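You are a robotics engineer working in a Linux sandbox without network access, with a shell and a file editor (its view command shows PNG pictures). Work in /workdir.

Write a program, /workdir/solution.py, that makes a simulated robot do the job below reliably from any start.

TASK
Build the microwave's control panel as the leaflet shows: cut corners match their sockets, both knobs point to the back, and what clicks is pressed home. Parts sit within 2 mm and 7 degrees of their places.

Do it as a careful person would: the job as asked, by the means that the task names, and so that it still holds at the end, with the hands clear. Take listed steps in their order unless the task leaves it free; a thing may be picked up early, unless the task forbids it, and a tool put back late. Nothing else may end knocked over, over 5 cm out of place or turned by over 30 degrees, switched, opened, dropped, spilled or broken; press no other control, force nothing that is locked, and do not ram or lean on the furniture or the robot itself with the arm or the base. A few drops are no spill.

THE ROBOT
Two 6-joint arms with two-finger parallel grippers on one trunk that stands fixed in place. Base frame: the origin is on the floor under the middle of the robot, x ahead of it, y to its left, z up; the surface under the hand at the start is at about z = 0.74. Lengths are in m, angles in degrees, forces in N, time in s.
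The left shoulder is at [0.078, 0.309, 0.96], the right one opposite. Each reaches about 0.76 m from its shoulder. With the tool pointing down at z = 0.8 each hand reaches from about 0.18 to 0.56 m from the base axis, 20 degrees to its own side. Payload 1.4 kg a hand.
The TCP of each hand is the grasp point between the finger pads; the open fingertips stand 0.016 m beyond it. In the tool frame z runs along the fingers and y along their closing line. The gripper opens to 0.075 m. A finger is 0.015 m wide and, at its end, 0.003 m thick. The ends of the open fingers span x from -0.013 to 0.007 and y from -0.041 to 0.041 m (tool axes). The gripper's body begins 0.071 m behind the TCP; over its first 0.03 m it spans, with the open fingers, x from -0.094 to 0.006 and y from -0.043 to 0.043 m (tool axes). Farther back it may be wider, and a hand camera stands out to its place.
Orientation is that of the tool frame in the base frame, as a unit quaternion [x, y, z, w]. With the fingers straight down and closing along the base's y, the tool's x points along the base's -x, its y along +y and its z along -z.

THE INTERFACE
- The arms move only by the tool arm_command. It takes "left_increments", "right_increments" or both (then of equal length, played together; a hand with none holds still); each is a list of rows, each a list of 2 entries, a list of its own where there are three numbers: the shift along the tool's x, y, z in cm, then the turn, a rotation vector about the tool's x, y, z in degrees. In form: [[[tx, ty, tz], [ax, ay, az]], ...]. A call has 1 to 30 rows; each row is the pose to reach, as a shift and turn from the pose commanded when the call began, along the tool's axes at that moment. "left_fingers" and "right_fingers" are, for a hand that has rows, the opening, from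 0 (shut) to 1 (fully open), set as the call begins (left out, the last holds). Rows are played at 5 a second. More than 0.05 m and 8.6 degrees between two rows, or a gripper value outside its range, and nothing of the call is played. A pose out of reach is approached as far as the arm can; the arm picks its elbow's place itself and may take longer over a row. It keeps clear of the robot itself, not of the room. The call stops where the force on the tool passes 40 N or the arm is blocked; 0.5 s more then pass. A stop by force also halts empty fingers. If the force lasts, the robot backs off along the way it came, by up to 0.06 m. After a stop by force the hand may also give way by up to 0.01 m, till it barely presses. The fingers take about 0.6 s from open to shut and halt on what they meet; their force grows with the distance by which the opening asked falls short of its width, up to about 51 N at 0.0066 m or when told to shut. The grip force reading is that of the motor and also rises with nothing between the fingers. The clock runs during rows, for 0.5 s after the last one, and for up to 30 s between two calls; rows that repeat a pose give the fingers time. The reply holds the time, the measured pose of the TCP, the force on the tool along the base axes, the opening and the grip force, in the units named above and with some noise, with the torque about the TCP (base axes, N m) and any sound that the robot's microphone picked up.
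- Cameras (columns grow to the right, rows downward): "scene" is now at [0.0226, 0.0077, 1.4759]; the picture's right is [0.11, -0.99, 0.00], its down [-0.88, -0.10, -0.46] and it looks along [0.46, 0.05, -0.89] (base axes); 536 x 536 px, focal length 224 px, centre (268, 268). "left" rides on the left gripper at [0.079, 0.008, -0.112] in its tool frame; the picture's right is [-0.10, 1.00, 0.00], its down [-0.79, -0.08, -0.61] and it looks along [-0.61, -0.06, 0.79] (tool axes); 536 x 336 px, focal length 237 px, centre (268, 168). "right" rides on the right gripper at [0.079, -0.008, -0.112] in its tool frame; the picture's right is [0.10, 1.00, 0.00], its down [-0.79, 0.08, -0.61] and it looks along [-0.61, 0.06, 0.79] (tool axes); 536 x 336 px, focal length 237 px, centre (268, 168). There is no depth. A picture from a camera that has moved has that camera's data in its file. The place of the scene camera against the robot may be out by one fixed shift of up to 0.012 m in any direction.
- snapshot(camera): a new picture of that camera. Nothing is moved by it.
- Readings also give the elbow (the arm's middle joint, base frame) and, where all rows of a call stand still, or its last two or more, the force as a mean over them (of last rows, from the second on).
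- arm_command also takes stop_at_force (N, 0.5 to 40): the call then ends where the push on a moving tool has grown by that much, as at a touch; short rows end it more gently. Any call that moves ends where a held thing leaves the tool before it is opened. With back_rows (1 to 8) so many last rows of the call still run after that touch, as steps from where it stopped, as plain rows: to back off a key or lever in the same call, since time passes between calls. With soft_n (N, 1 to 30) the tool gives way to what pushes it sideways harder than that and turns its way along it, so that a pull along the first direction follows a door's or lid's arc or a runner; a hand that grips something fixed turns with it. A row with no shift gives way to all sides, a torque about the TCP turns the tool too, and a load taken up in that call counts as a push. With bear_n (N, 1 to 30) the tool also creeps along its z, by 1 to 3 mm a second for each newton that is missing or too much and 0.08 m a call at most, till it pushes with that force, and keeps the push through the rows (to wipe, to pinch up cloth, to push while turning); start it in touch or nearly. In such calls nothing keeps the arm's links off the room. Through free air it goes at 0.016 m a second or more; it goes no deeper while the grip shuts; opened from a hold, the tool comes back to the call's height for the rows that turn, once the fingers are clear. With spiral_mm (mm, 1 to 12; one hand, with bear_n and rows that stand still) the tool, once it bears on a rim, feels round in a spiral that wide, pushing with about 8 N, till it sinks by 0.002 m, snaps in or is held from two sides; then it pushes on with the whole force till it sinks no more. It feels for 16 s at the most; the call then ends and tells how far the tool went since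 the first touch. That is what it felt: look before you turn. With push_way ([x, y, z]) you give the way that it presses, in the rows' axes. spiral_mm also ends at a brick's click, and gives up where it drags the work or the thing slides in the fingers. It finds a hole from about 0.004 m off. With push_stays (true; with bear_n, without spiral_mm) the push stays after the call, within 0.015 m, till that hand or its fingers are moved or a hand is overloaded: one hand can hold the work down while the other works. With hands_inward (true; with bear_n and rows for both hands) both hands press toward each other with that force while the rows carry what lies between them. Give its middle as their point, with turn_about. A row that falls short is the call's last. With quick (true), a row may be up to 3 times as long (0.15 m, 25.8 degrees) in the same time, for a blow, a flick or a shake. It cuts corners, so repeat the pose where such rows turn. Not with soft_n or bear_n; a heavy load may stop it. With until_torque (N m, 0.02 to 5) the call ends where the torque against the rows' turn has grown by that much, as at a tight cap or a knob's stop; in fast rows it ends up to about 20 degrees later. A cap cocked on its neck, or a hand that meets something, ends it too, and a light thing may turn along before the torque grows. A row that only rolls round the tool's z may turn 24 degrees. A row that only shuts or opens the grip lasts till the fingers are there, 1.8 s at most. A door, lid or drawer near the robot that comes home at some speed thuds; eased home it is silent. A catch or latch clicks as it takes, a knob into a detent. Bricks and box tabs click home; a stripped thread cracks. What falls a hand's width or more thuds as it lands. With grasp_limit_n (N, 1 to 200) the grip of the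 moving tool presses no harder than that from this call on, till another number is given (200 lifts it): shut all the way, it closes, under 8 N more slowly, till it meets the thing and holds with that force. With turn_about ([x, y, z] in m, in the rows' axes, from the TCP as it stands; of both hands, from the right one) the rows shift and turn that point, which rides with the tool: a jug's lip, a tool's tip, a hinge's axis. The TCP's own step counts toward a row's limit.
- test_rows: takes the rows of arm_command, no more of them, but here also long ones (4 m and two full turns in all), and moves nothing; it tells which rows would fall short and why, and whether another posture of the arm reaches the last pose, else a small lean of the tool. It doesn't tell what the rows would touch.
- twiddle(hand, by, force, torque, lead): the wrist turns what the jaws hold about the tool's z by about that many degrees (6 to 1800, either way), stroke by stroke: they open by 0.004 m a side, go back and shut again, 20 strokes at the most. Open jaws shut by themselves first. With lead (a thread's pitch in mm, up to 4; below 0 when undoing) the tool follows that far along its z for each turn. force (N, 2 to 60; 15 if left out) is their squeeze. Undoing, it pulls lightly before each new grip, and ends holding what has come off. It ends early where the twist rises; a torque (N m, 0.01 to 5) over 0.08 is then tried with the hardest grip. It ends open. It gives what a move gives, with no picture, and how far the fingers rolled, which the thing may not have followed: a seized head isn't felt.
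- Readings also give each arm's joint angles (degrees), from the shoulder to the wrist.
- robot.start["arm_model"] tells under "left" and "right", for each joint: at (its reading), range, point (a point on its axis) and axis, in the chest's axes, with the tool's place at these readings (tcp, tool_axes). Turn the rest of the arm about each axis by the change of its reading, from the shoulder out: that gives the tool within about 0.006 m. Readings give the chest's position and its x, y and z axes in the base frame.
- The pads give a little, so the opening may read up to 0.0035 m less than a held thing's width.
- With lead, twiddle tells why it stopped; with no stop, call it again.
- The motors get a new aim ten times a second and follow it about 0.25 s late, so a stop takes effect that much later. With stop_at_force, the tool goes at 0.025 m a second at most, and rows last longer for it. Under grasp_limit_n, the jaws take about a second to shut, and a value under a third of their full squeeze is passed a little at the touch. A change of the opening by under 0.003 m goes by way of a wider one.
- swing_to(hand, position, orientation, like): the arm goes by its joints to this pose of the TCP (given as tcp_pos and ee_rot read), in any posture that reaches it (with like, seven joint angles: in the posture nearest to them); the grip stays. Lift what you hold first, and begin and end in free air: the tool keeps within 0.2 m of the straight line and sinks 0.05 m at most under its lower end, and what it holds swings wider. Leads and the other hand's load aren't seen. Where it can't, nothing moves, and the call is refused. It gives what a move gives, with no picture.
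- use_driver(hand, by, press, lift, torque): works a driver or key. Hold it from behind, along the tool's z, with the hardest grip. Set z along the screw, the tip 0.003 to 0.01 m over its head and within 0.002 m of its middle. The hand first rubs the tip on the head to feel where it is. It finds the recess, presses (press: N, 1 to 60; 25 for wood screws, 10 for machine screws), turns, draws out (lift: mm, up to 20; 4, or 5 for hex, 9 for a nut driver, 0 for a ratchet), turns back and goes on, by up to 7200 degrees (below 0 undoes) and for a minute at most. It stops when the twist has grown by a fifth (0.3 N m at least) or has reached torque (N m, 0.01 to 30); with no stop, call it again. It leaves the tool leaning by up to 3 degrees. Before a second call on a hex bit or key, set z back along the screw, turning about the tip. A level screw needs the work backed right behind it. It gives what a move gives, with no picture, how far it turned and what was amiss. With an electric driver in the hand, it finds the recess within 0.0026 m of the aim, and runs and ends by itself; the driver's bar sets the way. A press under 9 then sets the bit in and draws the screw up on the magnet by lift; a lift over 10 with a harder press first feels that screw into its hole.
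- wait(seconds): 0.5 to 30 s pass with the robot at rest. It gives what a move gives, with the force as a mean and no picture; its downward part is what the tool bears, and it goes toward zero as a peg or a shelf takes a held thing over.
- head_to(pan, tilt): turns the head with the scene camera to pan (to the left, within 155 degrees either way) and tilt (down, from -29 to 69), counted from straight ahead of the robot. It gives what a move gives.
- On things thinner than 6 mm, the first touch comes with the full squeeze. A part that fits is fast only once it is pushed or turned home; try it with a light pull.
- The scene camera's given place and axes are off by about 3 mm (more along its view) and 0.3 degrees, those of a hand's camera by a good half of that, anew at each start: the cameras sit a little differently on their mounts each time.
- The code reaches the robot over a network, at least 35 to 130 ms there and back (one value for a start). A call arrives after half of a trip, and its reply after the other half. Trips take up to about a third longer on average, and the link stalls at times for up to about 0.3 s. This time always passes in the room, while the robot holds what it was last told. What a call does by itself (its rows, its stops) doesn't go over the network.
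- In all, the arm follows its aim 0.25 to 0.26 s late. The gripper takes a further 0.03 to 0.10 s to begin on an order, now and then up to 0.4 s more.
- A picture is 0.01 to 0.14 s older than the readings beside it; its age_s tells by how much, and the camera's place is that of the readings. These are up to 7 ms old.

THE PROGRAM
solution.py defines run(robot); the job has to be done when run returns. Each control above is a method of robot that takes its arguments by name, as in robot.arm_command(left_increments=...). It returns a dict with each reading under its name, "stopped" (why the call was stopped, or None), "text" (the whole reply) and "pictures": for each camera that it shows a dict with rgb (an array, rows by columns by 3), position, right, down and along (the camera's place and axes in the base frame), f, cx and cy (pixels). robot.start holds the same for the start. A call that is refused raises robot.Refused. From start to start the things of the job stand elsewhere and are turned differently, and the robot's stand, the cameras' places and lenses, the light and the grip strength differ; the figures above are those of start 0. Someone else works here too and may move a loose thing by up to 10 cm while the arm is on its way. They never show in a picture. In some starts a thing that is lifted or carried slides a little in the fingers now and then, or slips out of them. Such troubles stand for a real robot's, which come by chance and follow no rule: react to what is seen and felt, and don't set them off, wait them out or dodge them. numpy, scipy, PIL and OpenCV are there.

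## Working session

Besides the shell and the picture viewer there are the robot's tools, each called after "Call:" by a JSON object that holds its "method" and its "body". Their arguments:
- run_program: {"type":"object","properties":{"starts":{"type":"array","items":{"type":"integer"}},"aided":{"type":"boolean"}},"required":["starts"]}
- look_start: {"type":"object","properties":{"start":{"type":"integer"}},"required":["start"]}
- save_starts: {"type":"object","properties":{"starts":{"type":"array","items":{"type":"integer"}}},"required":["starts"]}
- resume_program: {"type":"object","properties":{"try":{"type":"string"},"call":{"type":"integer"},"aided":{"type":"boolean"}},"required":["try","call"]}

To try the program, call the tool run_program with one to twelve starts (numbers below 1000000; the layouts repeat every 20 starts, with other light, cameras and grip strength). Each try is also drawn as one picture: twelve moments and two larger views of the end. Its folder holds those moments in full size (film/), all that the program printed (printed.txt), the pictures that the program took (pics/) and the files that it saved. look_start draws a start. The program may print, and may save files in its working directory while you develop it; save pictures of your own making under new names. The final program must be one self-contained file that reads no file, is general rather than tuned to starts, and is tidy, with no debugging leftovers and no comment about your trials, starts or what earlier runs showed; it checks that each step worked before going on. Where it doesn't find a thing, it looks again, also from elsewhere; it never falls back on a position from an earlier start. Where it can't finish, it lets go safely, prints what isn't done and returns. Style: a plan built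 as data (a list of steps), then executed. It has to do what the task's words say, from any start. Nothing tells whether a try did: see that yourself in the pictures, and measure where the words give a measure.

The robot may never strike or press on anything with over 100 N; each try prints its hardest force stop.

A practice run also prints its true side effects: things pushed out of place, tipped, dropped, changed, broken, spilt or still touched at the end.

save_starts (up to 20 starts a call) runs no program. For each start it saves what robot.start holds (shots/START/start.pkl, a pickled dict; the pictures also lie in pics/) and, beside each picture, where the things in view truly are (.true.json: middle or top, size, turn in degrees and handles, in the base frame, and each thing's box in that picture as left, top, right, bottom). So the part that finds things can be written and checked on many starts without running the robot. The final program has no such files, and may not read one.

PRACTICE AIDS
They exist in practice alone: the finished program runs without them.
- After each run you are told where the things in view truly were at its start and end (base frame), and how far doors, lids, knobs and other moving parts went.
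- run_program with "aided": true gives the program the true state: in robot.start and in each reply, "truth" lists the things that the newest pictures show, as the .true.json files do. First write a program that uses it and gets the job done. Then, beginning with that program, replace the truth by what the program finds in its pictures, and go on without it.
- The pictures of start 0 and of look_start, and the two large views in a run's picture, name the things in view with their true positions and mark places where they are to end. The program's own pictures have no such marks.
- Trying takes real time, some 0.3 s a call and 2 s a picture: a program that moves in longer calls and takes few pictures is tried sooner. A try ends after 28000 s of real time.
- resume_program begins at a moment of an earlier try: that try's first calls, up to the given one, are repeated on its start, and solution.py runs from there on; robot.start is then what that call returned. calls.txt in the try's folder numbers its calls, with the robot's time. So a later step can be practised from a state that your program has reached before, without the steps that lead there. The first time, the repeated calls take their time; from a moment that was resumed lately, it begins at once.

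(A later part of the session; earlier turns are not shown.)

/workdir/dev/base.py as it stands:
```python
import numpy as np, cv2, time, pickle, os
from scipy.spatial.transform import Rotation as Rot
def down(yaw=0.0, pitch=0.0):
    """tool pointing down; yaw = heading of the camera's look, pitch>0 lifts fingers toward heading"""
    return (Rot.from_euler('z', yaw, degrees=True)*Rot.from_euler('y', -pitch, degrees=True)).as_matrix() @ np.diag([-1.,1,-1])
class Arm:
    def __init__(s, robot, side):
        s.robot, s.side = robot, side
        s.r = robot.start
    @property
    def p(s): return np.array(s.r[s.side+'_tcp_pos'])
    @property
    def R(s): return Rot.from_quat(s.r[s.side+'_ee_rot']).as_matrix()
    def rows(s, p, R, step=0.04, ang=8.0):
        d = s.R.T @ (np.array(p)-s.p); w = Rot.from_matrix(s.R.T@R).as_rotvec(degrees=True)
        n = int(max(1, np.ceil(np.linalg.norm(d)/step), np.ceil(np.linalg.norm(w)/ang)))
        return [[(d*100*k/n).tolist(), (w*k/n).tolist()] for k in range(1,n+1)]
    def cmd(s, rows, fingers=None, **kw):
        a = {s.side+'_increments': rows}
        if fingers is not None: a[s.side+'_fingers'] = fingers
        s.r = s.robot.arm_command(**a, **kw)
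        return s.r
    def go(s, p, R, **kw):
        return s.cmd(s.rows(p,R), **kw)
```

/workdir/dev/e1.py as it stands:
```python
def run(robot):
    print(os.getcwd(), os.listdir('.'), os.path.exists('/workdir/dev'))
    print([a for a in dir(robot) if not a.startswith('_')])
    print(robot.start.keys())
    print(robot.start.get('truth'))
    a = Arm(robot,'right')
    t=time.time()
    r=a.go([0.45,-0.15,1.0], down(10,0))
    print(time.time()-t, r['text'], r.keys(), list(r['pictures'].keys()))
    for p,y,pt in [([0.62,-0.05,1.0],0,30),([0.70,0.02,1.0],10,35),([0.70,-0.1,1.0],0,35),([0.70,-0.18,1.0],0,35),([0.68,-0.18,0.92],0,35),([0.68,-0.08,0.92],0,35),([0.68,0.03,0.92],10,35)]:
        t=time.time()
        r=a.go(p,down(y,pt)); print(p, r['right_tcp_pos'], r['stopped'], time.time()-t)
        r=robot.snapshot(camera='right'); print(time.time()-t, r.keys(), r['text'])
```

```bash
cd /workdir/runs/003_start0; ls . pics film; head -c 3000 printed.txt; echo; cat calls.txt | cut -c1-300
```

```text
.:
calls.txt
film
film.png
pics
printed.txt
solution.py

film:
00_0s.png
01_0s.png
02_0s.png
03_5s.png
04_5s.png
05_5s.png
06_5s.png
07_5s.png
08_5s.png
09_9s.png
10_9s.png
11_9s.png

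pics:
000_left.json
000_left.png
000_right.json
000_right.png
000_scene.json
000_scene.png
003_right.json
003_right.png
005_right.json
005_right.png
008_right.json
008_right.png
010_right.json
010_right.png
012_right.json
012_right.png
014_right.json
014_right.png
016_right.json
016_right.png
/workdir/runs/003_start0 ['.link', 'solution.py', 'printed.txt', 'pics'] True
['Refused', 'start']
dict_keys(['stopped', 'text', 'clock', 'left_tcp_pos', 'left_ee_rot', 'left_ft_force', 'left_moment', 'left_opening', 'left_grasp_force', 'left_joint angles', 'left_elbow', 'right_tcp_pos', 'right_ee_rot', 'right_ft_force', 'right_moment', 'right_opening', 'right_grasp_force', 'right_joint angles', 'right_elbow', 'chest position', 'chest axes', 'head pan, tilt', 'truth', 'pictures', 'arm_model'])
[{'name': 'power selector', 'centre': [0.571, 0.163, 0.758], 'size': [0.03, 0.034, 0.035], 'yaw': -176.0, 'tilt': 0, 'foot_top_z': [0.74, 0.775]}, {'name': 'clockwork timer', 'centre': [0.347, 0.347, 0.758], 'size': [0.042, 0.042, 0.035], 'yaw': -66.0, 'tilt': 0, 'foot_top_z': [0.74, 0.775]}, {'name': 'stop keycap', 'centre': [0.683, 0.011, 0.751], 'size': [0.017, 0.025, 0.022], 'yaw': 75.0, 'tilt': 0, 'foot_top_z': [0.74, 0.762]}, {'name': 'start keycap', 'centre': [0.553, -0.163, 0.751], 'size': [0.017, 0.025, 0.022], 'yaw': 163.0, 'tilt': 0, 'foot_top_z': [0.74, 0.762]}, {'name': 'door plunger', 'centre': [0.375, -0.255, 0.756], 'size': [0.024, 0.034, 0.031], 'yaw': -137.0, 'tilt': 0, 'foot_top_z': [0.74, 0.771]}, {'name': 'display module', 'centre': [0.496, 0.216, 0.749], 'size': [0.05, 0.028, 0.018], 'yaw': -107.0, 'tilt': 0, 'foot_top_z': [0.74, 0.758]}, {'name': 'relay', 'centre': [0.37, 0.099, 0.748], 'size': [0.016, 0.022, 0.017], 'yaw': -9.0, 'tilt': 0, 'foot_top_z': [0.74, 0.757]},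 {'name': 'buzzer', 'centre': [0.342, 0.18, 0.747], 'size': [0.016, 0.016, 0.014], 'yaw': -49.0, 'tilt': 0, 'foot_top_z': [0.74, 0.754]}, {'name': 'line fuse', 'centre': [0.502, 0.342, 0.755], 'size': [0.006, 0.032, 0.006], 'yaw': -62.0, 'tilt': 0, 'foot_top_z': [0.752, 0.758]}, {'name': 'microswitch', 'centre': [0.383, -0.164, 0.748], 'size': [0.012, 0.02, 0.016], 'yaw': -18.0, 'tilt': 0, 'foot_top_z': [0.74, 0.756]}, {'name': 'fascia', 'centre': [0.618, -0.048, 0.748], 'size': [0.32, 0.058, 0.016], 'yaw': -90.0, 'tilt': 0, 'foot_top_z': [0.74, 0.756]}, {'name': 'display bezel', 'centre': [0.754, -0.238, 0.746], 'size': [0.052, 0.028, 0.011], 'yaw': -159.0, 'tilt': 0, 'foot_top_z': [0.74, 0.751]}, {'name': 'small knob', 'centre': [0.278, -0.018, 0.749], 'size': [0.028, 0.028, 0.018], 'yaw': -98.0, 'tilt': 0, 'foot_top_z': [0.74, 0.758]}, {'name': 'large knob', 'centre': [0.547, -0.353, 0.749], 'size': [0.038, 0.038, 0.018], 'yaw': -42.0, 'tilt': 0, 'foot_top_z': [0.74, 0.758]}, {'name': 'grooved block', 'centre': [0.502, 0.342, 0.747], 'size': [0.04, 0.016, 0.015], 'yaw': -62.0, 'tilt': 0, 'foot_top_z': [0.74, 0.754]}]
2.0341203212738037 clock: 2.6
left_tcp_pos: [0.2812, 0.4369, 1.0069]
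left_ee_rot: [-0.003, 1.0, 0.006, 0.001]
left_ft_force: [-0.2, -0.5, 0.0]
left_moment: [-0.01, -0.03, 0.01]
left_opening: 0.0752
left_grasp_force: 0.0
left_joint angles: [-27.0, 5.6, 0.0, 92.6, 81.4, 90.6, -26.7]
left_elbow: [0.1019, 0.3201, 1.2235]
right_tcp_pos: [0.4144, -0.2091, 0.99
1 2.6 s arm_command
2 3.7 s arm_command
3 3.8 s snapshot
4 4.6 s arm_command
5 4.7 s snapshot
6 5.5 s arm_command
7 5.5 s snapshot
8 6.3 s arm_command
9 6.4 s snapshot
10 7.4 s arm_command
11 7.5 s snapshot
12 8.3 s arm_command
13 8.4 s snapshot
14 9.2 s arm_command
15 9.2 s snapshot
```

View /workdir/runs/003_start0/film.png

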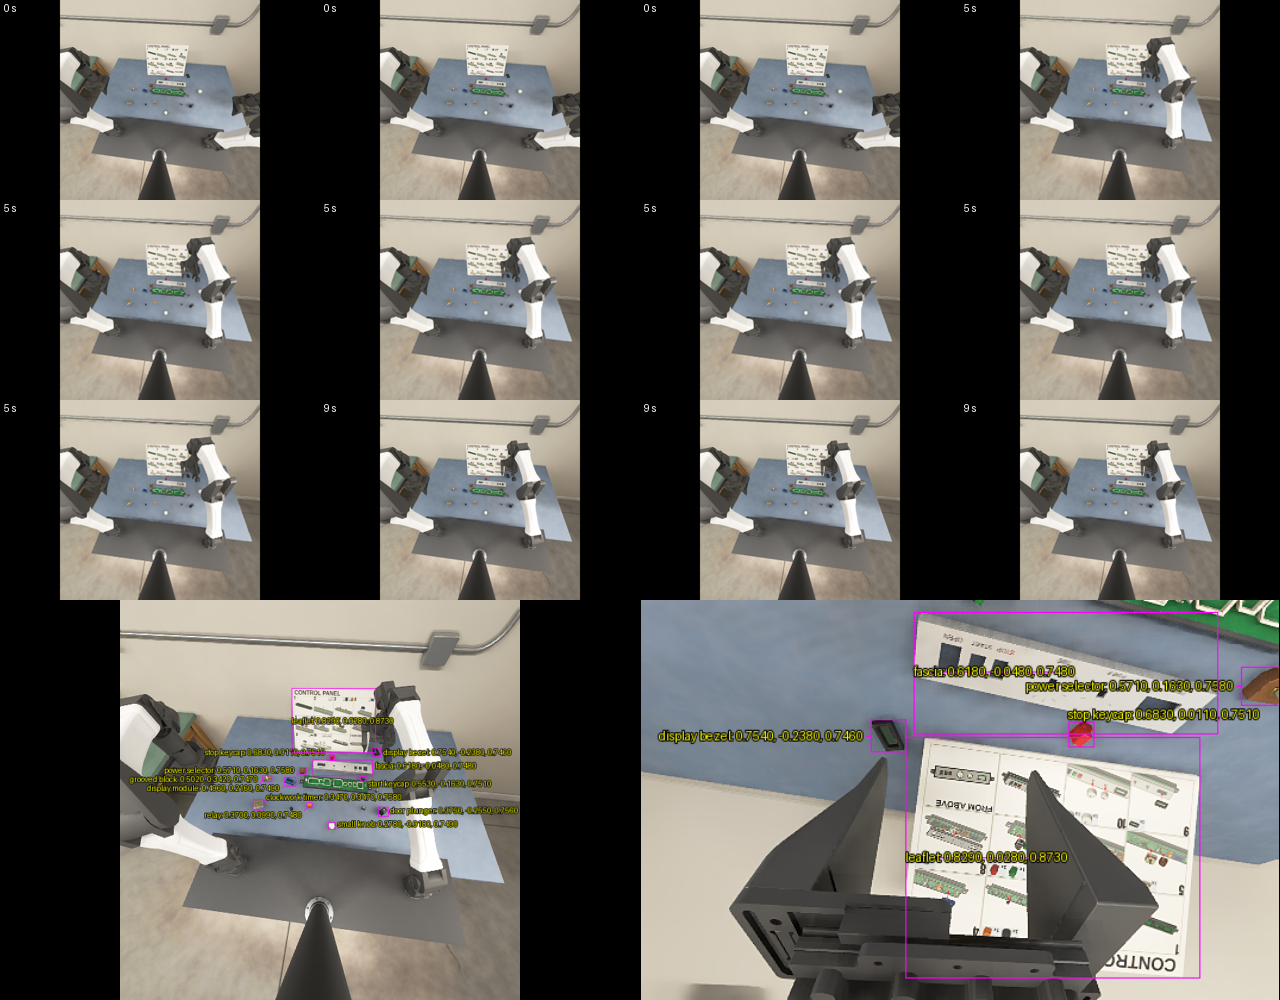

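```bash
cd /workdir; cat > dev/kin.py <<'EOF'
import numpy as np
from scipy.spatial.transform import Rotation as Rot
class Chain:
    IDX=[0,1,3,4,5,6]
    def __init__(s, start, side):
        m=start['arm_model'][side]
        o=np.array(start['chest position']); A=np.array(start['chest axes']).T
        s.at=np.radians([m['at'][i] for i in s.IDX])
        s.lim=np.radians([m['range'][i] for i in s.IDX])
        s.pts=np.array([o+A@m['point'][i] for i in s.IDX])
        ax=np.array([A@m['axis'][i] for i in s.IDX]); s.ax=ax/np.linalg.norm(ax,axis=1)[:,None]
        s.p0=o+A@m['tcp']; s.R0=Rot.from_matrix(A@np.array(m['tool_axes']).T).as_matrix()
    def fk(s,q):
        R=np.eye(3); t=np.zeros(3); P=[]; W=[]
        for a,p,d in zip(s.ax,s.pts,q-s.at):
            P.append(R@p+t); W.append(R@a)
            K=np.array([[0,-a[2],a[1]],[a[2],0,-a[0]],[-a[1],a[0],0]])
            r=np.eye(3)+np.sin(d)*K+(1-np.cos(d))*K@K
            t=t+R@(p-r@p); R=R@r
        p=R@s.p0+t; W=np.array(W); P=np.array(P)
        return p,R@s.R0,np.vstack([np.cross(W,p-P).T,W.T]),P
    def ik(s,p,R,q0=None):
        q=np.radians([0,45,70,65,90,0.]) if q0 is None else q0.copy()
        for i in range(60):
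            a,b,J,_=s.fk(q)
            e=np.r_[p-a,0.2*Rot.from_matrix(R@b.T).as_rotvec()]
            if np.linalg.norm(e)<1e-5: break
            J=J*np.array([1,1,1,.2,.2,.2])[:,None]
            d=J.T@np.linalg.solve(J@J.T+1e-4*np.eye(6),e)
            q=q+d*min(1,0.4/np.abs(d).max())
        ok=np.linalg.norm(e)<1e-3
        margin=np.degrees(np.minimum(q-s.lim[:,0],s.lim[:,1]-q).min()) if ok else -99
        return q,margin
EOF
cat > /tmp/t.py <<'EOF'
import sys; sys.path.insert(0,'/workdir/dev')
from base import *; from kin import *
np.set_printoptions(precision=3,suppress=True,linewidth=200)
d=pickle.load(open('/workdir/shots/0/start.pkl','rb'))
c=Chain(d,'right')
print(c.fk(np.radians([13.7,32.1,59.9,87.4,89.9,5.4]))[:2])
print(c.fk(np.radians([0,0,90,90,90,0]))[3], c.fk(np.radians([0,0,90,90,90,0]))[0])
for pitch in (0,15,30):
  print('pitch',pitch)
  for z in (0.75,0.78,0.82,0.86,0.9,0.95,1.0):
    print(z,[ (round(r,2),int(c.ik(np.array([0.06+r,-0.3,z]),down(0,pitch))[1])) for r in np.arange(0.15,0.76,0.05)].__repr__().replace('np.float64',''))
for s in range(20):
    d=pickle.load(open(f'/workdir/shots/{s}/start.pkl','rb'))
    p=d['pictures']
    print(s,np.array(d['arm_model']['left']['point'][0]),np.array(d['arm_model']['right']['point'][0]),np.array(d['chest position']),p['scene']['position'],p['scene']['f'],p['scene']['rgb'].shape,p['left']['f'],p['right']['f'],d.get('head pan, tilt'),d['left_tcp_pos'],d['right_tcp_pos'])
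    for side in ('left','right'):
        R=Rot.from_quat(d[side+'_ee_rot']).as_matrix(); t=np.array(d[side+'_tcp_pos'])
        print('      ',R.T@(p[side]['position']-t),R.T@p[side]['along'],R.T@p[side]['right'],p[side]['rgb'].shape)
EOF
python3 /tmp/t.py
```

```text
(array([ 0.415, -0.209,  0.995]), array([[-0.99 , -0.144,  0.01 ],
       [-0.144,  0.99 ,  0.004],
       [-0.01 ,  0.003, -1.   ]]))
[[ 0.06  -0.3    0.919]
 [ 0.08  -0.3    0.96 ]
 [ 0.08  -0.3    1.224]
 [ 0.325 -0.3    1.284]
 [ 0.365 -0.3    1.21 ]
 [ 0.325 -0.3    1.175]] [ 0.281 -0.3    1.044]
pitch 0
0.75 [((0.15), 21), ((0.2), 33), ((0.25), 45), ((0.3), 59), ((0.35), 51), ((0.4), 43), ((0.45), 31), ((0.5), -99), ((0.55), -99), ((0.6), -99), ((0.65), -99), ((0.7), -99), ((0.75), -99)]
0.78 [((0.15), 22), ((0.2), 34), ((0.25), 46), ((0.3), 53), ((0.35), 46), ((0.4), 38), ((0.45), 27), ((0.5), -99), ((0.55), -99), ((0.6), -99), ((0.65), -99), ((0.7), -99), ((0.75), -99)]
0.82 [((0.15), 26), ((0.2), 37), ((0.25), 49), ((0.3), 45), ((0.35), 39), ((0.4), 31), ((0.45), 20), ((0.5), -99), ((0.55), -99), ((0.6), -99), ((0.65), -99), ((0.7), -99), ((0.75), -99)]
0.86 [((0.15), 32), ((0.2), 41), ((0.25), 39), ((0.3), 36), ((0.35), 31), ((0.4), 24), ((0.45), 12), ((0.5), -99), ((0.55), -99), ((0.6), -99), ((0.65), -99), ((0.7), -99), ((0.75), -99)]
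0.9 [((0.15), 29), ((0.2), 31), ((0.25), 30), ((0.3), 28), ((0.35), 23), ((0.4), 16), ((0.45), 2), ((0.5), -99), ((0.55), -99), ((0.6), -99), ((0.65), -99), ((0.7), -99), ((0.75), -99)]
0.95 [((0.15), 16), ((0.2), 19), ((0.25), 19), ((0.3), 17), ((0.35), 12), ((0.4), 4), ((0.45), -99), ((0.5), -99), ((0.55), -99), ((0.6), -99), ((0.65), -99), ((0.7), -99), ((0.75), -99)]
1.0 [((0.15), 5), ((0.2), 7), ((0.25), 7), ((0.3), 5), ((0.35), 0), ((0.4), -11), ((0.45), -99), ((0.5), -99), ((0.55), -99), ((0.6), -99), ((0.65), -99), ((0.7), -99), ((0.75), -99)]
pitch 15
0.75 [((0.15), 6), ((0.2), 18), ((0.25), 29), ((0.3), 42), ((0.35), 55), ((0.4), 68), ((0.45), 60), ((0.5), 49), ((0.55), 27), ((0.6), -99), ((0.65), -99), ((0.7), -99), ((0.75), -99)]
0.78 [((0.15), 9), ((0.2), 20), ((0.25), 31), ((0.3), 43), ((0.35), 56), ((0.4), 63), ((0.45), 55), ((0.5), 45), ((0.55), 22), ((0.6), -99), ((0.65), -99), ((0.7), -99), ((0.75), -99)]
0.82 [((0.15), 15), ((0.2), 24), ((0.25), 35), ((0.3), 46), ((0.35), 59), ((0.4), 55), ((0.45), 48), ((0.5), 38), ((0.55), -99), ((0.6), -99), ((0.65), -99), ((0.7), -99), ((0.75), -99)]
0.86 [((0.15), 22), ((0.2), 30), ((0.25), 40), ((0.3), 51), ((0.35), 52), ((0.4), 47), ((0.45), 41), ((0.5), 30), ((0.55), -99), ((0.6), -99), ((0.65), -99), ((0.7), -99), ((0.75), -99)]
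0.9 [((0.15), 30), ((0.2), 37), ((0.25), 45), ((0.3), 45), ((0.35), 43), ((0.4), 39), ((0.45), 32), ((0.5), 21), ((0.55), -99), ((0.6), -99), ((0.65), -99), ((0.7), -99), ((0.75), -99)]
0.95 [((0.15), 24), ((0.2), 30), ((0.25), 33), ((0.3), 33), ((0.35), 32), ((0.4), 28), ((0.45), 21), ((0.5), 1), ((0.55), -99), ((0.6), -99), ((0.65), -99), ((0.7), -99), ((0.75), -99)]
1.0 [((0.15), 13), ((0.2), 18), ((0.25), 21), ((0.3), 22), ((0.35), 20), ((0.4), 16), ((0.45), 7), ((0.5), -99), ((0.55), -99), ((0.6), -99), ((0.65), -99), ((0.7), -99), ((0.75), -99)]
pitch 30
0.75 [((0.15), -7), ((0.2), 3), ((0.25), 14), ((0.3), 26), ((0.35), 38), ((0.4), 51), ((0.45), 66), ((0.5), 69), ((0.55), 59), ((0.6), 42), ((0.65), -99), ((0.7), -99), ((0.75), -99)]
0.78 [((0.15), -3), ((0.2), 5), ((0.25), 16), ((0.3), 27), ((0.35), 39), ((0.4), 52), ((0.45), 67), ((0.5), 73), ((0.55), 62), ((0.6), 40), ((0.65), -99), ((0.7), -99), ((0.75), -99)]
0.82 [((0.15), 3), ((0.2), 10), ((0.25), 20), ((0.3), 30), ((0.35), 42), ((0.4), 55), ((0.45), 69), ((0.5), 67), ((0.55), 58), ((0.6), 34), ((0.65), -99), ((0.7), -99), ((0.75), -99)]
0.86 [((0.15), 12), ((0.2), 17), ((0.25), 25), ((0.3), 35), ((0.35), 46), ((0.4), 59), ((0.45), 66), ((0.5), 60), ((0.55), 51), ((0.6), 21), ((0.65), -99), ((0.7), -99), ((0.75), -99)]
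0.9 [((0.15), 21), ((0.2), 25), ((0.25), 32), ((0.3), 41), ((0.35), 52), ((0.4), 61), ((0.45), 58), ((0.5), 52), ((0.55), 43), ((0.6), -99), ((0.65), -99), ((0.7), -99), ((0.75), -99)]
0.95 [((0.15), 30), ((0.2), 36), ((0.25), 42), ((0.3), 50), ((0.35), 51), ((0.4), 50), ((0.45), 47), ((0.5), 41), ((0.55), 30), ((0.6), -99), ((0.65), -99), ((0.7), -99), ((0.75), -99)]
1.0 [((0.15), 21), ((0.2), 29), ((0.25), 35), ((0.3), 39), ((0.35), 40), ((0.4), 39), ((0.45), 36), ((0.5), 29), ((0.55), -99), ((0.6), -99), ((0.65), -99), ((0.7), -99), ((0.75), -99)]
0 [ 0.06   0.3   -0.041] [ 0.06  -0.3   -0.041] [ 0.   -0.    0.96] [0.023 0.008 1.476] 223.9 (536, 536, 3) 236.8 236.8 [6.4, 62.7] [0.2813, 0.4368, 1.0069] [0.2419, -0.4857, 0.967]
       [ 0.079  0.008 -0.111] [-0.608 -0.061  0.792] [-0.098  0.995  0.001] (336, 536, 3)
       [ 0.08  -0.008 -0.113] [-0.61  0.06  0.79] [0.099 0.995 0.001] (336, 536, 3)
1 [ 0.06   0.3   -0.041] [ 0.06  -0.3   -0.041] [-0.   -0.    0.96] [ 0.026 -0.     1.478] 260.6 (536, 536, 3) 236.8 236.8 [-0.3, 60.6] [0.323, 0.2244, 0.9676] [0.2803, -0.4337, 0.9651]
       [ 0.079  0.007 -0.112] [-0.608 -0.061  0.791] [-0.097  0.995  0.002] (336, 536, 3)
       [ 0.078 -0.008 -0.113] [-0.609  0.058  0.791] [0.098 0.995 0.002] (336, 536, 3)
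2 [ 0.06   0.3   -0.041] [ 0.06  -0.3   -0.041] [-0.   -0.    0.96] [ 0.025 -0.002  1.478] 269.1 (536, 536, 3) 236.8 236.8 [-1.2, 61.1] [0.2824, 0.1807, 1.0051] [0.2637, -0.071, 1.0056]
       [ 0.078  0.007 -0.112] [-0.61  -0.058  0.79 ] [-0.096  0.995 -0.001] (336, 536, 3)
       [ 0.078 -0.007 -0.113] [-0.609  0.059  0.791] [0.097 0.995 0.   ] (336, 536, 3)
3 [ 0.06   0.3   -0.041] [ 0.06  -0.3   -0.041] [-0.    0.    0.96] [ 0.015 -0.013  1.471] 220.5 (536, 536, 3) 236.8 236.8 [-12.5, 67.1] [0.3046, 0.3879, 0.9639] [0.1995, -0.5232, 0.9905]
       [ 0.079  0.007 -0.112] [-0.609 -0.06   0.791] [-0.1    0.995 -0.002] (336, 536, 3)
       [ 0.078 -0.007 -0.112] [-0.609  0.06   0.791] [ 0.097  0.995 -0.   ] (336, 536, 3)
4 [ 0.06   0.3   -0.041] [ 0.06  -0.3   -0.041] [-0.    0.    0.96] [-0.369 -0.63   2.141] 736.3 (536, 536, 3) 236.8 236.8 None [0.301, 0.3955, 0.9675] [0.2984, -0.256, 0.9676]
       [ 0.079  0.007 -0.112] [-0.61  -0.059  0.79 ] [-0.097  0.995 -0.001] (336, 536, 3)
       [ 0.078 -0.008 -0.112] [-0.61   0.061  0.79 ] [ 0.099  0.995 -0.001] (336, 536, 3)
5 [ 0.06   0.3   -0.041] [ 0.06  -0.3   -0.041] [ 0.   -0.    0.96] [ 0.032 -0.003  1.485] 204.6 (536, 536, 3) 236.8 236.8 [-2.3, 55.8] [0.3184, 0.2324, 0.9684] [0.3025, -0.3931, 0.9665]
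       [ 0.078  0.008 -0.111] [-0.61 -0.06  0.79] [-0.099  0.995 -0.001] (336, 536, 3)
       [ 0.078 -0.007 -0.113] [-0.609  0.06   0.791] [ 0.098  0.995 -0.001] (336, 536, 3)
6 [ 0.06   0.3   -0.041] [ 0.06  -0.3   -0.041] [ 0.   -0.    0.96] [ 0.032 -1.106  1.577] 736.3 (536, 536, 3) 236.8 236.8 None [0.3024, 0.1391, 0.9685] [0.3621, -0.2118, 0.9683]
       [ 0.08   0.008 -0.111] [-0.61  -0.061  0.79 ] [-0.097  0.995  0.001] (336, 536, 3)
       [ 0.08  -0.008 -0.113] [-0.61   0.058  0.79 ] [0.097 0.995 0.002] (336, 536, 3)
7 [ 0.06   0.3   -0.041] [ 0.06  -0.3   -0.041] [0.   0.   0.96] [ 0.029 -0.012  1.483] 243.1 (536, 536, 3) 236.8 236.8 [-9.2, 57.0] [0.2958, 0.4148, 1.0115] [0.3348, -0.2077, 0.989]
       [ 0.079  0.008 -0.112] [-0.609 -0.06   0.791] [-0.099  0.995 -0.001] (336, 536, 3)
       [ 0.08  -0.008 -0.113] [-0.61   0.059  0.79 ] [ 0.096  0.995 -0.   ] (336, 536, 3)
8 [ 0.06   0.3   -0.041] [ 0.06  -0.3   -0.041] [-0.    0.    0.96] [0.027 0.007 1.48 ] 218.7 (536, 536, 3) 236.8 236.8 [5.4, 59.1] [0.3595, 0.2224, 0.9682] [0.2734, -0.4459, 0.9653]
       [ 0.079  0.009 -0.112] [-0.609 -0.059  0.791] [-0.098  0.995 -0.001] (336, 536, 3)
       [ 0.08  -0.008 -0.112] [-0.61   0.061  0.79 ] [ 0.099  0.995 -0.   ] (336, 536, 3)
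9 [ 0.06   0.3   -0.041] [ 0.06  -0.3   -0.041] [ 0.   -0.    0.96] [0.035 0.013 1.489] 207.5 (536, 536, 3) 236.8 236.8 [9.0, 52.5] [0.3495, 0.2373, 0.9675] [0.2941, -0.4092, 0.9652]
       [ 0.079  0.008 -0.112] [-0.609 -0.061  0.791] [-0.096  0.995  0.002] (336, 536, 3)
       [ 0.079 -0.008 -0.112] [-0.608  0.058  0.791] [0.098 0.995 0.003] (336, 536, 3)
10 [ 0.06   0.3   -0.041] [ 0.06  -0.3   -0.041] [-0.    0.    0.96] [ 0.193 -0.866  1.512] 597.2 (536, 536, 3) 236.8 236.8 None [0.2918, 0.4193, 0.968] [0.3199, -0.2305, 0.9889]
       [ 0.078  0.008 -0.111] [-0.608 -0.059  0.791] [-0.097  0.995 -0.001] (336, 536, 3)
       [ 0.079 -0.007 -0.113] [-0.608  0.06   0.792] [0.098 0.995 0.   ] (336, 536, 3)
11 [ 0.06   0.3   -0.041] [ 0.06  -0.3   -0.041] [-0.    0.    0.96] [-1.083 -0.773  2.168] 736.3 (536, 536, 3) 236.8 236.8 None [0.2974, 0.4075, 0.9656] [0.2906, -0.2635, 1.0272]
       [ 0.078  0.008 -0.112] [-0.61  -0.059  0.79 ] [-0.098  0.995 -0.001] (336, 536, 3)
       [ 0.079 -0.007 -0.113] [-0.609  0.059  0.791] [0.098 0.995 0.002] (336, 536, 3)
12 [ 0.06   0.3   -0.041] [ 0.06  -0.3   -0.041] [-0.    0.    0.96] [0.027 0.012 1.48 ] 214.1 (536, 536, 3) 236.8 236.8 [9.1, 59.2] [0.2633, 0.296, 0.9966] [0.2701, -0.0441, 0.9989]
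       [ 0.079  0.007 -0.112] [-0.608 -0.06   0.792] [-0.098  0.995  0.   ] (336, 536, 3)
       [ 0.078 -0.007 -0.113] [-0.609  0.059  0.791] [0.097 0.995 0.001] (336, 536, 3)
13 [ 0.06   0.3   -0.041] [ 0.06  -0.3   -0.041] [-0.    0.    0.96] [0.024 0.005 1.477] 254.6 (536, 536, 3) 236.8 236.8 [3.8, 61.7] [0.3082, 0.1225, 0.9683] [0.3003, -0.1439, 0.9682]
       [ 0.078  0.007 -0.112] [-0.608 -0.059  0.792] [-0.098  0.995 -0.001] (336, 536, 3)
       [ 0.078 -0.007 -0.113] [-0.609  0.06   0.791] [ 0.096  0.995 -0.002] (336, 536, 3)
14 [ 0.06   0.3   -0.041] [ 0.06  -0.3   -0.041] [0.   0.   0.96] [0.025 0.02  1.48 ] 223.4 (536, 536, 3) 236.8 236.8 [15.9, 59.3] [0.2883, 0.1719, 1.0246] [0.2894, -0.4207, 0.9654]
       [ 0.079  0.007 -0.112] [-0.611 -0.058  0.79 ] [-0.097  0.995 -0.002] (336, 536, 3)
       [ 0.078 -0.008 -0.112] [-0.611  0.061  0.789] [0.098 0.995 0.   ] (336, 536, 3)
15 [ 0.06   0.3   -0.041] [ 0.06  -0.3   -0.041] [-0.   -0.    0.96] [ 0.031 -0.004  1.483] 210.8 (536, 536, 3) 236.8 236.8 [-3.2, 56.8] [0.3199, 0.1005, 0.9687] [0.2432, -0.4905, 0.9664]
       [ 0.08   0.008 -0.111] [-0.61 -0.06  0.79] [-0.097  0.995  0.001] (336, 536, 3)
       [ 0.08  -0.009 -0.113] [-0.611  0.059  0.79 ] [0.097 0.995 0.001] (336, 536, 3)
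16 [ 0.06   0.3   -0.041] [ 0.06  -0.3   -0.041] [0.   0.   0.96] [ 0.027 -0.014  1.481] 228.7 (536, 536, 3) 236.8 236.8 [-10.7, 58.9] [0.3066, 0.3795, 0.9655] [0.3084, -0.302, 1.0146]
       [ 0.079  0.007 -0.112] [-0.607 -0.058  0.792] [-0.097  0.995 -0.001] (336, 536, 3)
       [ 0.079 -0.009 -0.112] [-0.607  0.059  0.793] [0.097 0.995 0.001] (336, 536, 3)
17 [ 0.06   0.3   -0.041] [ 0.06  -0.3   -0.041] [ 0.   -0.    0.96] [0.026 0.004 1.478] 230.8 (536, 536, 3) 236.8 236.8 [3.2, 60.6] [0.3194, 0.0935, 0.9691] [0.291, -0.1636, 1.0195]
       [ 0.078  0.007 -0.111] [-0.61 -0.06  0.79] [-0.097  0.995  0.001] (336, 536, 3)
       [ 0.078 -0.007 -0.113] [-0.61  0.06  0.79] [ 0.097  0.995 -0.001] (336, 536, 3)
18 [ 0.06   0.3   -0.041] [ 0.06  -0.3   -0.041] [-0.    0.    0.96] [0.032 0.006 1.485] 233.3 (536, 536, 3) 236.8 236.8 [4.6, 55.9] [0.3157, 0.2368, 0.967] [0.2864, -0.4224, 1.0005]
       [ 0.079  0.009 -0.112] [-0.609 -0.06   0.791] [-0.097  0.995  0.002] (336, 536, 3)
       [ 0.08  -0.007 -0.113] [-0.607  0.059  0.792] [0.098 0.995 0.001] (336, 536, 3)
19 [ 0.06   0.3   -0.041] [ 0.06  -0.3   -0.041] [0.   0.   0.96] [-1.036 -1.32   1.787] 736.3 (536, 536, 3) 236.8 236.8 None [0.297, 0.1499, 0.9682] [0.3088, -0.1237, 0.9682]
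       [ 0.078  0.008 -0.112] [-0.61  -0.058  0.79 ] [-0.096  0.995 -0.001] (336, 536, 3)
       [ 0.079 -0.007 -0.112] [-0.61   0.061  0.79 ] [ 0.098  0.995 -0.001] (336, 536, 3)
```

```bash
cd /workdir; cat > dev/arm0.py <<'EOF'
class Arm2(Arm):
    def __init__(s, robot, side):
        super().__init__(robot, side)
        s.ch=Chain(robot.start, side)
        s.cp,s.cR=s.p,s.R
        s.base=s.ch.pts[0]
    @property
    def q(s): return np.radians([s.r[s.side+'_joint angles'][i] for i in Chain.IDX])
    def play(s, poses, **kw):
        for i in range(0,len(poses),30):
            part=poses[i:i+30]
            rows=[[(s.cR.T@(p-s.cp)*100).tolist(), Rot.from_matrix(s.cR.T@R).as_rotvec(degrees=True).tolist()] for p,R in part]
            r=s.cmd(rows,**kw)
            s.cp,s.cR=part[-1]
            if r['stopped'] or 'out of reach' in r['text']:
                print('STOP',r['stopped'],[l for l in r['text'].split('\n') if 'reach' in l]); s.cp,s.cR=s.p,s.R; break
        return r
    def jgo(s,p,R,**kw):
        p=np.array(p,float)
        q0,_=s.ch.ik(s.cp,s.cR,s.q); 
        q1,m=s.ch.ik(p,R,s.seed(p))
        if m<1: print('unreachable',p,m); return None
        T=[s.ch.fk(q0+(q1-q0)*t)[:2] for t in np.linspace(0,1,101)]
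        out=[];last=(s.cp,s.cR)
        for i,(a,b) in enumerate(T[1:],1):
            if np.linalg.norm(a-last[0])>0.035 or Rot.from_matrix(last[1].T@b).magnitude()>np.radians(6.5): out.append((a,b)); last=(a,b)
        out.append((p,R)); out.append((p,R))
        return s.play(out,**kw)
    def seed(s,p):
        az=np.arctan2(p[1]-s.base[1],p[0]-s.base[0])
        return np.r_[az*s.ch.ax[0][2],np.radians([45,70,65,90,0])]
    def line(s,p,R=None,step=0.02,hold=1,**kw):
        R=s.cR if R is None else R; p=np.array(p,float)
        w=Rot.from_matrix(s.cR.T@R).as_rotvec()
        n=int(max(1,np.ceil(np.linalg.norm(p-s.cp)/step),np.ceil(np.degrees(np.linalg.norm(w))/7)))
        return s.play([(s.cp+(p-s.cp)*k/n, s.cR@Rot.from_rotvec(w*k/n).as_matrix()) for k in range(1,n+1)]+[(p,R)]*hold,**kw)
    def snap(s,name):
        r=s.robot.snapshot(camera=s.side); pic=r['pictures'][s.side]
        pickle.dump(dict(pic=pic,read={k:v for k,v in s.r.items() if k!='pictures'},truth=r.get('truth'),side=s.side),open(name+'.pkl','wb'))
        return pic
EOF
cat > dev/e1.py <<'EOF'
def run(robot):
    k=0
    for side,sg in (('right',-1),('left',1)):
        a = Arm2(robot,side)
        a.jgo([0.45,sg*0.2,0.98],down(-sg*15,30))
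        for y,z,x in [(0.10,1.04,0.72),(0.10,0.96,0.73),(0.10,0.90,0.71),(0.0,0.90,0.68),(0.0,0.96,0.69),(0.0,1.04,0.68)]:
            r=a.jgo([x,0.03+sg*y,z],down(-sg*20,62))
            if r: print(x,y,z,r[side+'_tcp_pos']); a.snap(f'leaf{k}')
            k+=1
        a.jgo([0.45,sg*0.2,0.98],down(-sg*15,30))
        a.jgo([0.3,sg*0.45,0.95],down(0,10))
EOF
cat dev/base.py dev/kin.py dev/arm0.py dev/e1.py > solution.py
```

```text
(no output)
```

Call:
{"method": "run_program", "body": {"starts": [0]}}

```text
start 0: the program ran to its end; ended at 28 s after 18 calls; force stops 0; side effects: none; picture: runs/004_start0/film.png
truly, at the start (base frame, m): power selector middle [0.571, 0.163, 0.758], turned -176.0 degrees; clockwork timer middle [0.347, 0.347, 0.758], turned -66.0 degrees; stop keycap middle [0.683, 0.011, 0.751], turned 75.0 degrees; start keycap middle [0.553, -0.163, 0.751], turned 163.0 degrees; door plunger middle [0.375, -0.255, 0.756], turned -137.0 degrees; display module middle [0.496, 0.216, 0.749], turned -107.0 degrees; relay middle [0.37, 0.099, 0.748], turned -9.0 degrees; buzzer middle [0.342, 0.18, 0.747], turned -49.0 degrees; line fuse middle [0.502, 0.342, 0.755], turned -62.0 degrees; microswitch middle [0.383, -0.164, 0.748], turned -18.0 degrees; fascia middle [0.618, -0.048, 0.748], turned -90.0 degrees; display bezel middle [0.754, -0.238, 0.746], turned -159.0 degrees; small knob middle [0.278, -0.018, 0.749], turned -98.0 degrees; large knob middle [0.547, -0.353, 0.749], turned -42.0 degrees; grooved block middle [0.502, 0.342, 0.747], turned -62.0 degrees
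truly, at the end (base frame, m): power selector middle [0.571, 0.163, 0.758], turned -176.0 degrees; clockwork timer middle [0.347, 0.347, 0.758], turned -66.0 degrees; stop keycap middle [0.683, 0.011, 0.751], turned 75.0 degrees; start keycap middle [0.553, -0.163, 0.751], turned 163.0 degrees; door plunger middle [0.375, -0.255, 0.756], turned -137.0 degrees; display module middle [0.496, 0.216, 0.749], turned -107.0 degrees; relay middle [0.37, 0.099, 0.748], turned -9.0 degrees; microswitch middle [0.49, -0.234, 0.748], turned 51.0 degrees; microswitch middle [0.383, -0.164, 0.748], turned -18.0 degrees; fascia middle [0.618, -0.048, 0.748], turned -90.0 degrees; display bezel middle [0.754, -0.238, 0.746], turned -159.0 degrees; small knob middle [0.278, -0.018, 0.749], turned -98.0 degrees; large knob middle [0.547, -0.353, 0.749], turned -42.0 degrees; grooved block middle [0.502, 0.342, 0.747], turned -62.0 degrees
unreachable [ 0.72 -0.07  1.04] -99
unreachable [ 0.73 -0.07  0.96] -99
0.71 0.1 0.9 [0.7073, -0.0733, 0.9033]
0.68 0.0 0.9 [0.6787, 0.0304, 0.9081]
unreachable [0.69 0.03 0.96] -99
unreachable [0.68 0.03 1.04] -99
unreachable [0.72 0.13 1.04] -99
0.73 0.1 0.96 [0.7245, 0.1275, 0.9612]
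0.71 0.1 0.9 [0.7067, 0.1303, 0.881]
0.68 0.0 0.9 [0.6771, 0.0321, 0.8911]
0.69 0.0 0.96 [0.688, 0.0294, 0.956]
unreachable [0.68 0.03 1.04] -99
```

```bash
cd /workdir/runs/004_start0; ls; python3 -c "
import pickle,cv2,numpy as np,glob
ims=[pickle.load(open(f,'rb'))['pic']['rgb'][::-1,::-1,::-1] for f in sorted(glob.glob('leaf*.pkl'))]
ims=[cv2.resize(i,None,fx=1.5,fy=1.5,interpolation=cv2.INTER_CUBIC) for i in ims]
cv2.imwrite('/tmp/z.png',np.vstack([np.hstack(ims[i*2:i*2+2]) for i in range(3)]))
"
```

```text
calls.txt
film
film.png
leaf10.pkl
leaf2.pkl
leaf3.pkl
leaf7.pkl
leaf8.pkl
leaf9.pkl
pics
printed.txt
solution.py
```

View /tmp/z.png

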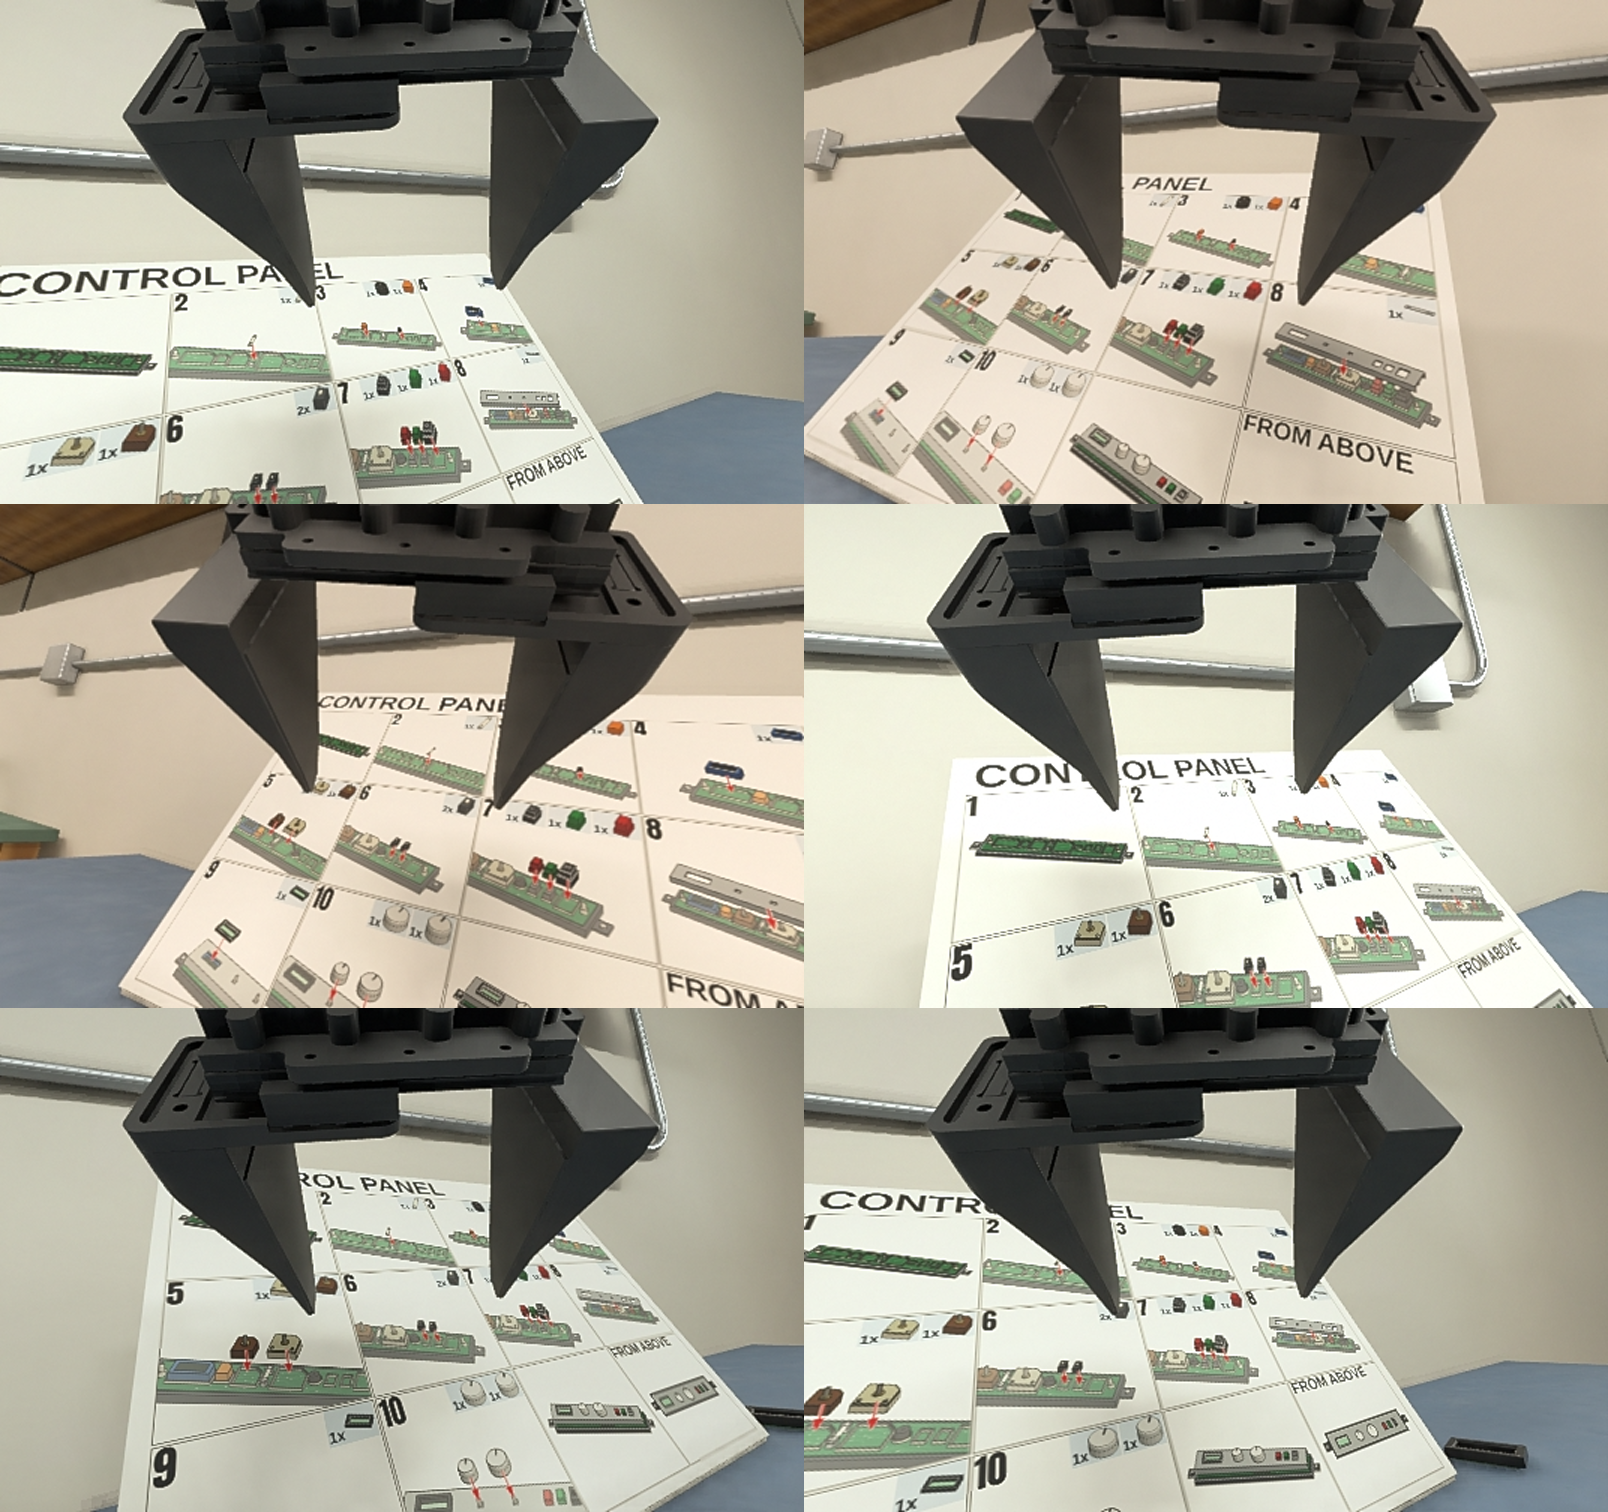

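```bash
cd /workdir
cat > dev/e1.py <<'EOF'
def run(robot):
    k=0
    for side,sg in (('right',-1),('left',1)):
        a = Arm2(robot,side)
        a.jgo([0.42,sg*0.2,0.92],down(-sg*15,10))
        V=[([0.47,sg*0.13,0.80],0,8),([0.47,sg*0.07,0.80],0,12),([0.47,sg*0.02,0.80],0,15),([0.47,sg*0.02,0.81],-sg*40,15),([0.47,sg*0.08,0.81],-sg*70,12),([0.48,sg*0.12,0.81],sg*30,12),
           ([0.50,sg*0.13,0.79],0,15),([0.50,sg*0.07,0.79],0,15),([0.50,sg*0.02,0.79],0,20),([0.50,sg*0.08,0.78],0,45),([0.50,sg*0.08,0.78],-sg*60,45),([0.48,sg*0.08,0.86],0,15),([0.6,sg*0.10,0.8],0,35),([0.6,sg*0.04,0.8],-sg*30,38)]
        for p,y,pt in V:
            r=a.jgo(p,down(y,pt))
            if r: a.snap(f'b{k:02d}')
            k+=1
        a.jgo([0.45,sg*0.2,0.93],down(-sg*15,20))
        a.jgo([0.3,sg*0.45,0.95],down(0,10))
EOF
cat dev/base.py dev/kin.py dev/arm0.py dev/e1.py > solution.py
cat > dev/mont.py <<'EOF'
import sys,pickle,cv2,numpy as np,glob
def mont(ims,cols,out='/tmp/z.png'):
    h=max(i.shape[0] for i in ims); w=max(i.shape[1] for i in ims)
    ims=[np.pad(i,((0,h-i.shape[0]),(0,w-i.shape[1]),(0,0))) for i in ims]
    while len(ims)%cols: ims.append(np.zeros_like(ims[0]))
    cv2.imwrite(out,np.vstack([np.hstack(ims[i:i+cols]) for i in range(0,len(ims),cols)]))
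if __name__=='__main__':
    sc=float(sys.argv[1]); cols=int(sys.argv[2]); y0,y1,x0,x1=map(int,sys.argv[3].split(','))
    ims=[]
    for f in sys.argv[4:]:
        im=(pickle.load(open(f,'rb'))['pic']['rgb'][:,:,::-1] if f.endswith('pkl') else cv2.imread(f))[y0:y1,x0:x1][::-1,::-1]
        im=cv2.resize(im,None,fx=sc,fy=sc,interpolation=cv2.INTER_CUBIC)
        cv2.putText(im,f.split('/')[-1][:-4],(3,14),0,0.5,(0,255,255),1); ims.append(im)
    mont(ims,cols)
EOF
```

```text
(no output)
```

Call:
{"method": "run_program", "body": {"starts": [0]}}

```text
start 0: the program ran to its end; ended at 72 s after 62 calls; force stops 0; side effects: none; picture: runs/005_start0/film.png
truly, at the start (base frame, m): power selector middle [0.571, 0.163, 0.758], turned -176.0 degrees; clockwork timer middle [0.347, 0.347, 0.758], turned -66.0 degrees; stop keycap middle [0.683, 0.011, 0.751], turned 75.0 degrees; start keycap middle [0.553, -0.163, 0.751], turned 163.0 degrees; door plunger middle [0.375, -0.255, 0.756], turned -137.0 degrees; display module middle [0.496, 0.216, 0.749], turned -107.0 degrees; relay middle [0.37, 0.099, 0.748], turned -9.0 degrees; buzzer middle [0.342, 0.18, 0.747], turned -49.0 degrees; line fuse middle [0.502, 0.342, 0.755], turned -62.0 degrees; microswitch middle [0.383, -0.164, 0.748], turned -18.0 degrees; fascia middle [0.618, -0.048, 0.748], turned -90.0 degrees; display bezel middle [0.754, -0.238, 0.746], turned -159.0 degrees; small knob middle [0.278, -0.018, 0.749], turned -98.0 degrees; large knob middle [0.547, -0.353, 0.749], turned -42.0 degrees; grooved block middle [0.502, 0.342, 0.747], turned -62.0 degrees
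truly, at the end (base frame, m): power selector middle [0.571, 0.163, 0.758], turned -176.0 degrees; clockwork timer middle [0.347, 0.347, 0.758], turned -66.0 degrees; stop keycap middle [0.683, 0.011, 0.751], turned 75.0 degrees; start keycap middle [0.553, -0.163, 0.751], turned 163.0 degrees; door plunger middle [0.375, -0.255, 0.756], turned -137.0 degrees; display module middle [0.496, 0.216, 0.749], turned -107.0 degrees; relay middle [0.37, 0.099, 0.748], turned -9.0 degrees; microswitch middle [0.49, -0.234, 0.748], turned 51.0 degrees; microswitch middle [0.383, -0.164, 0.748], turned -18.0 degrees; fascia middle [0.618, -0.048, 0.748], turned -90.0 degrees; display bezel middle [0.754, -0.238, 0.746], turned -159.0 degrees; small knob middle [0.278, -0.018, 0.749], turned -98.0 degrees; large knob middle [0.547, -0.353, 0.749], turned -42.0 degrees; grooved block middle [0.502, 0.342, 0.747], turned -62.0 degrees
```

```bash
cd /workdir/runs/005_start0; python3 ../../dev/mont.py 1.5 2 0,240,0,536 b01.pkl b02.pkl b03.pkl b07.pkl b15.pkl b16.pkl b09.pkl b12.pkl
```

```text
(no output)
```

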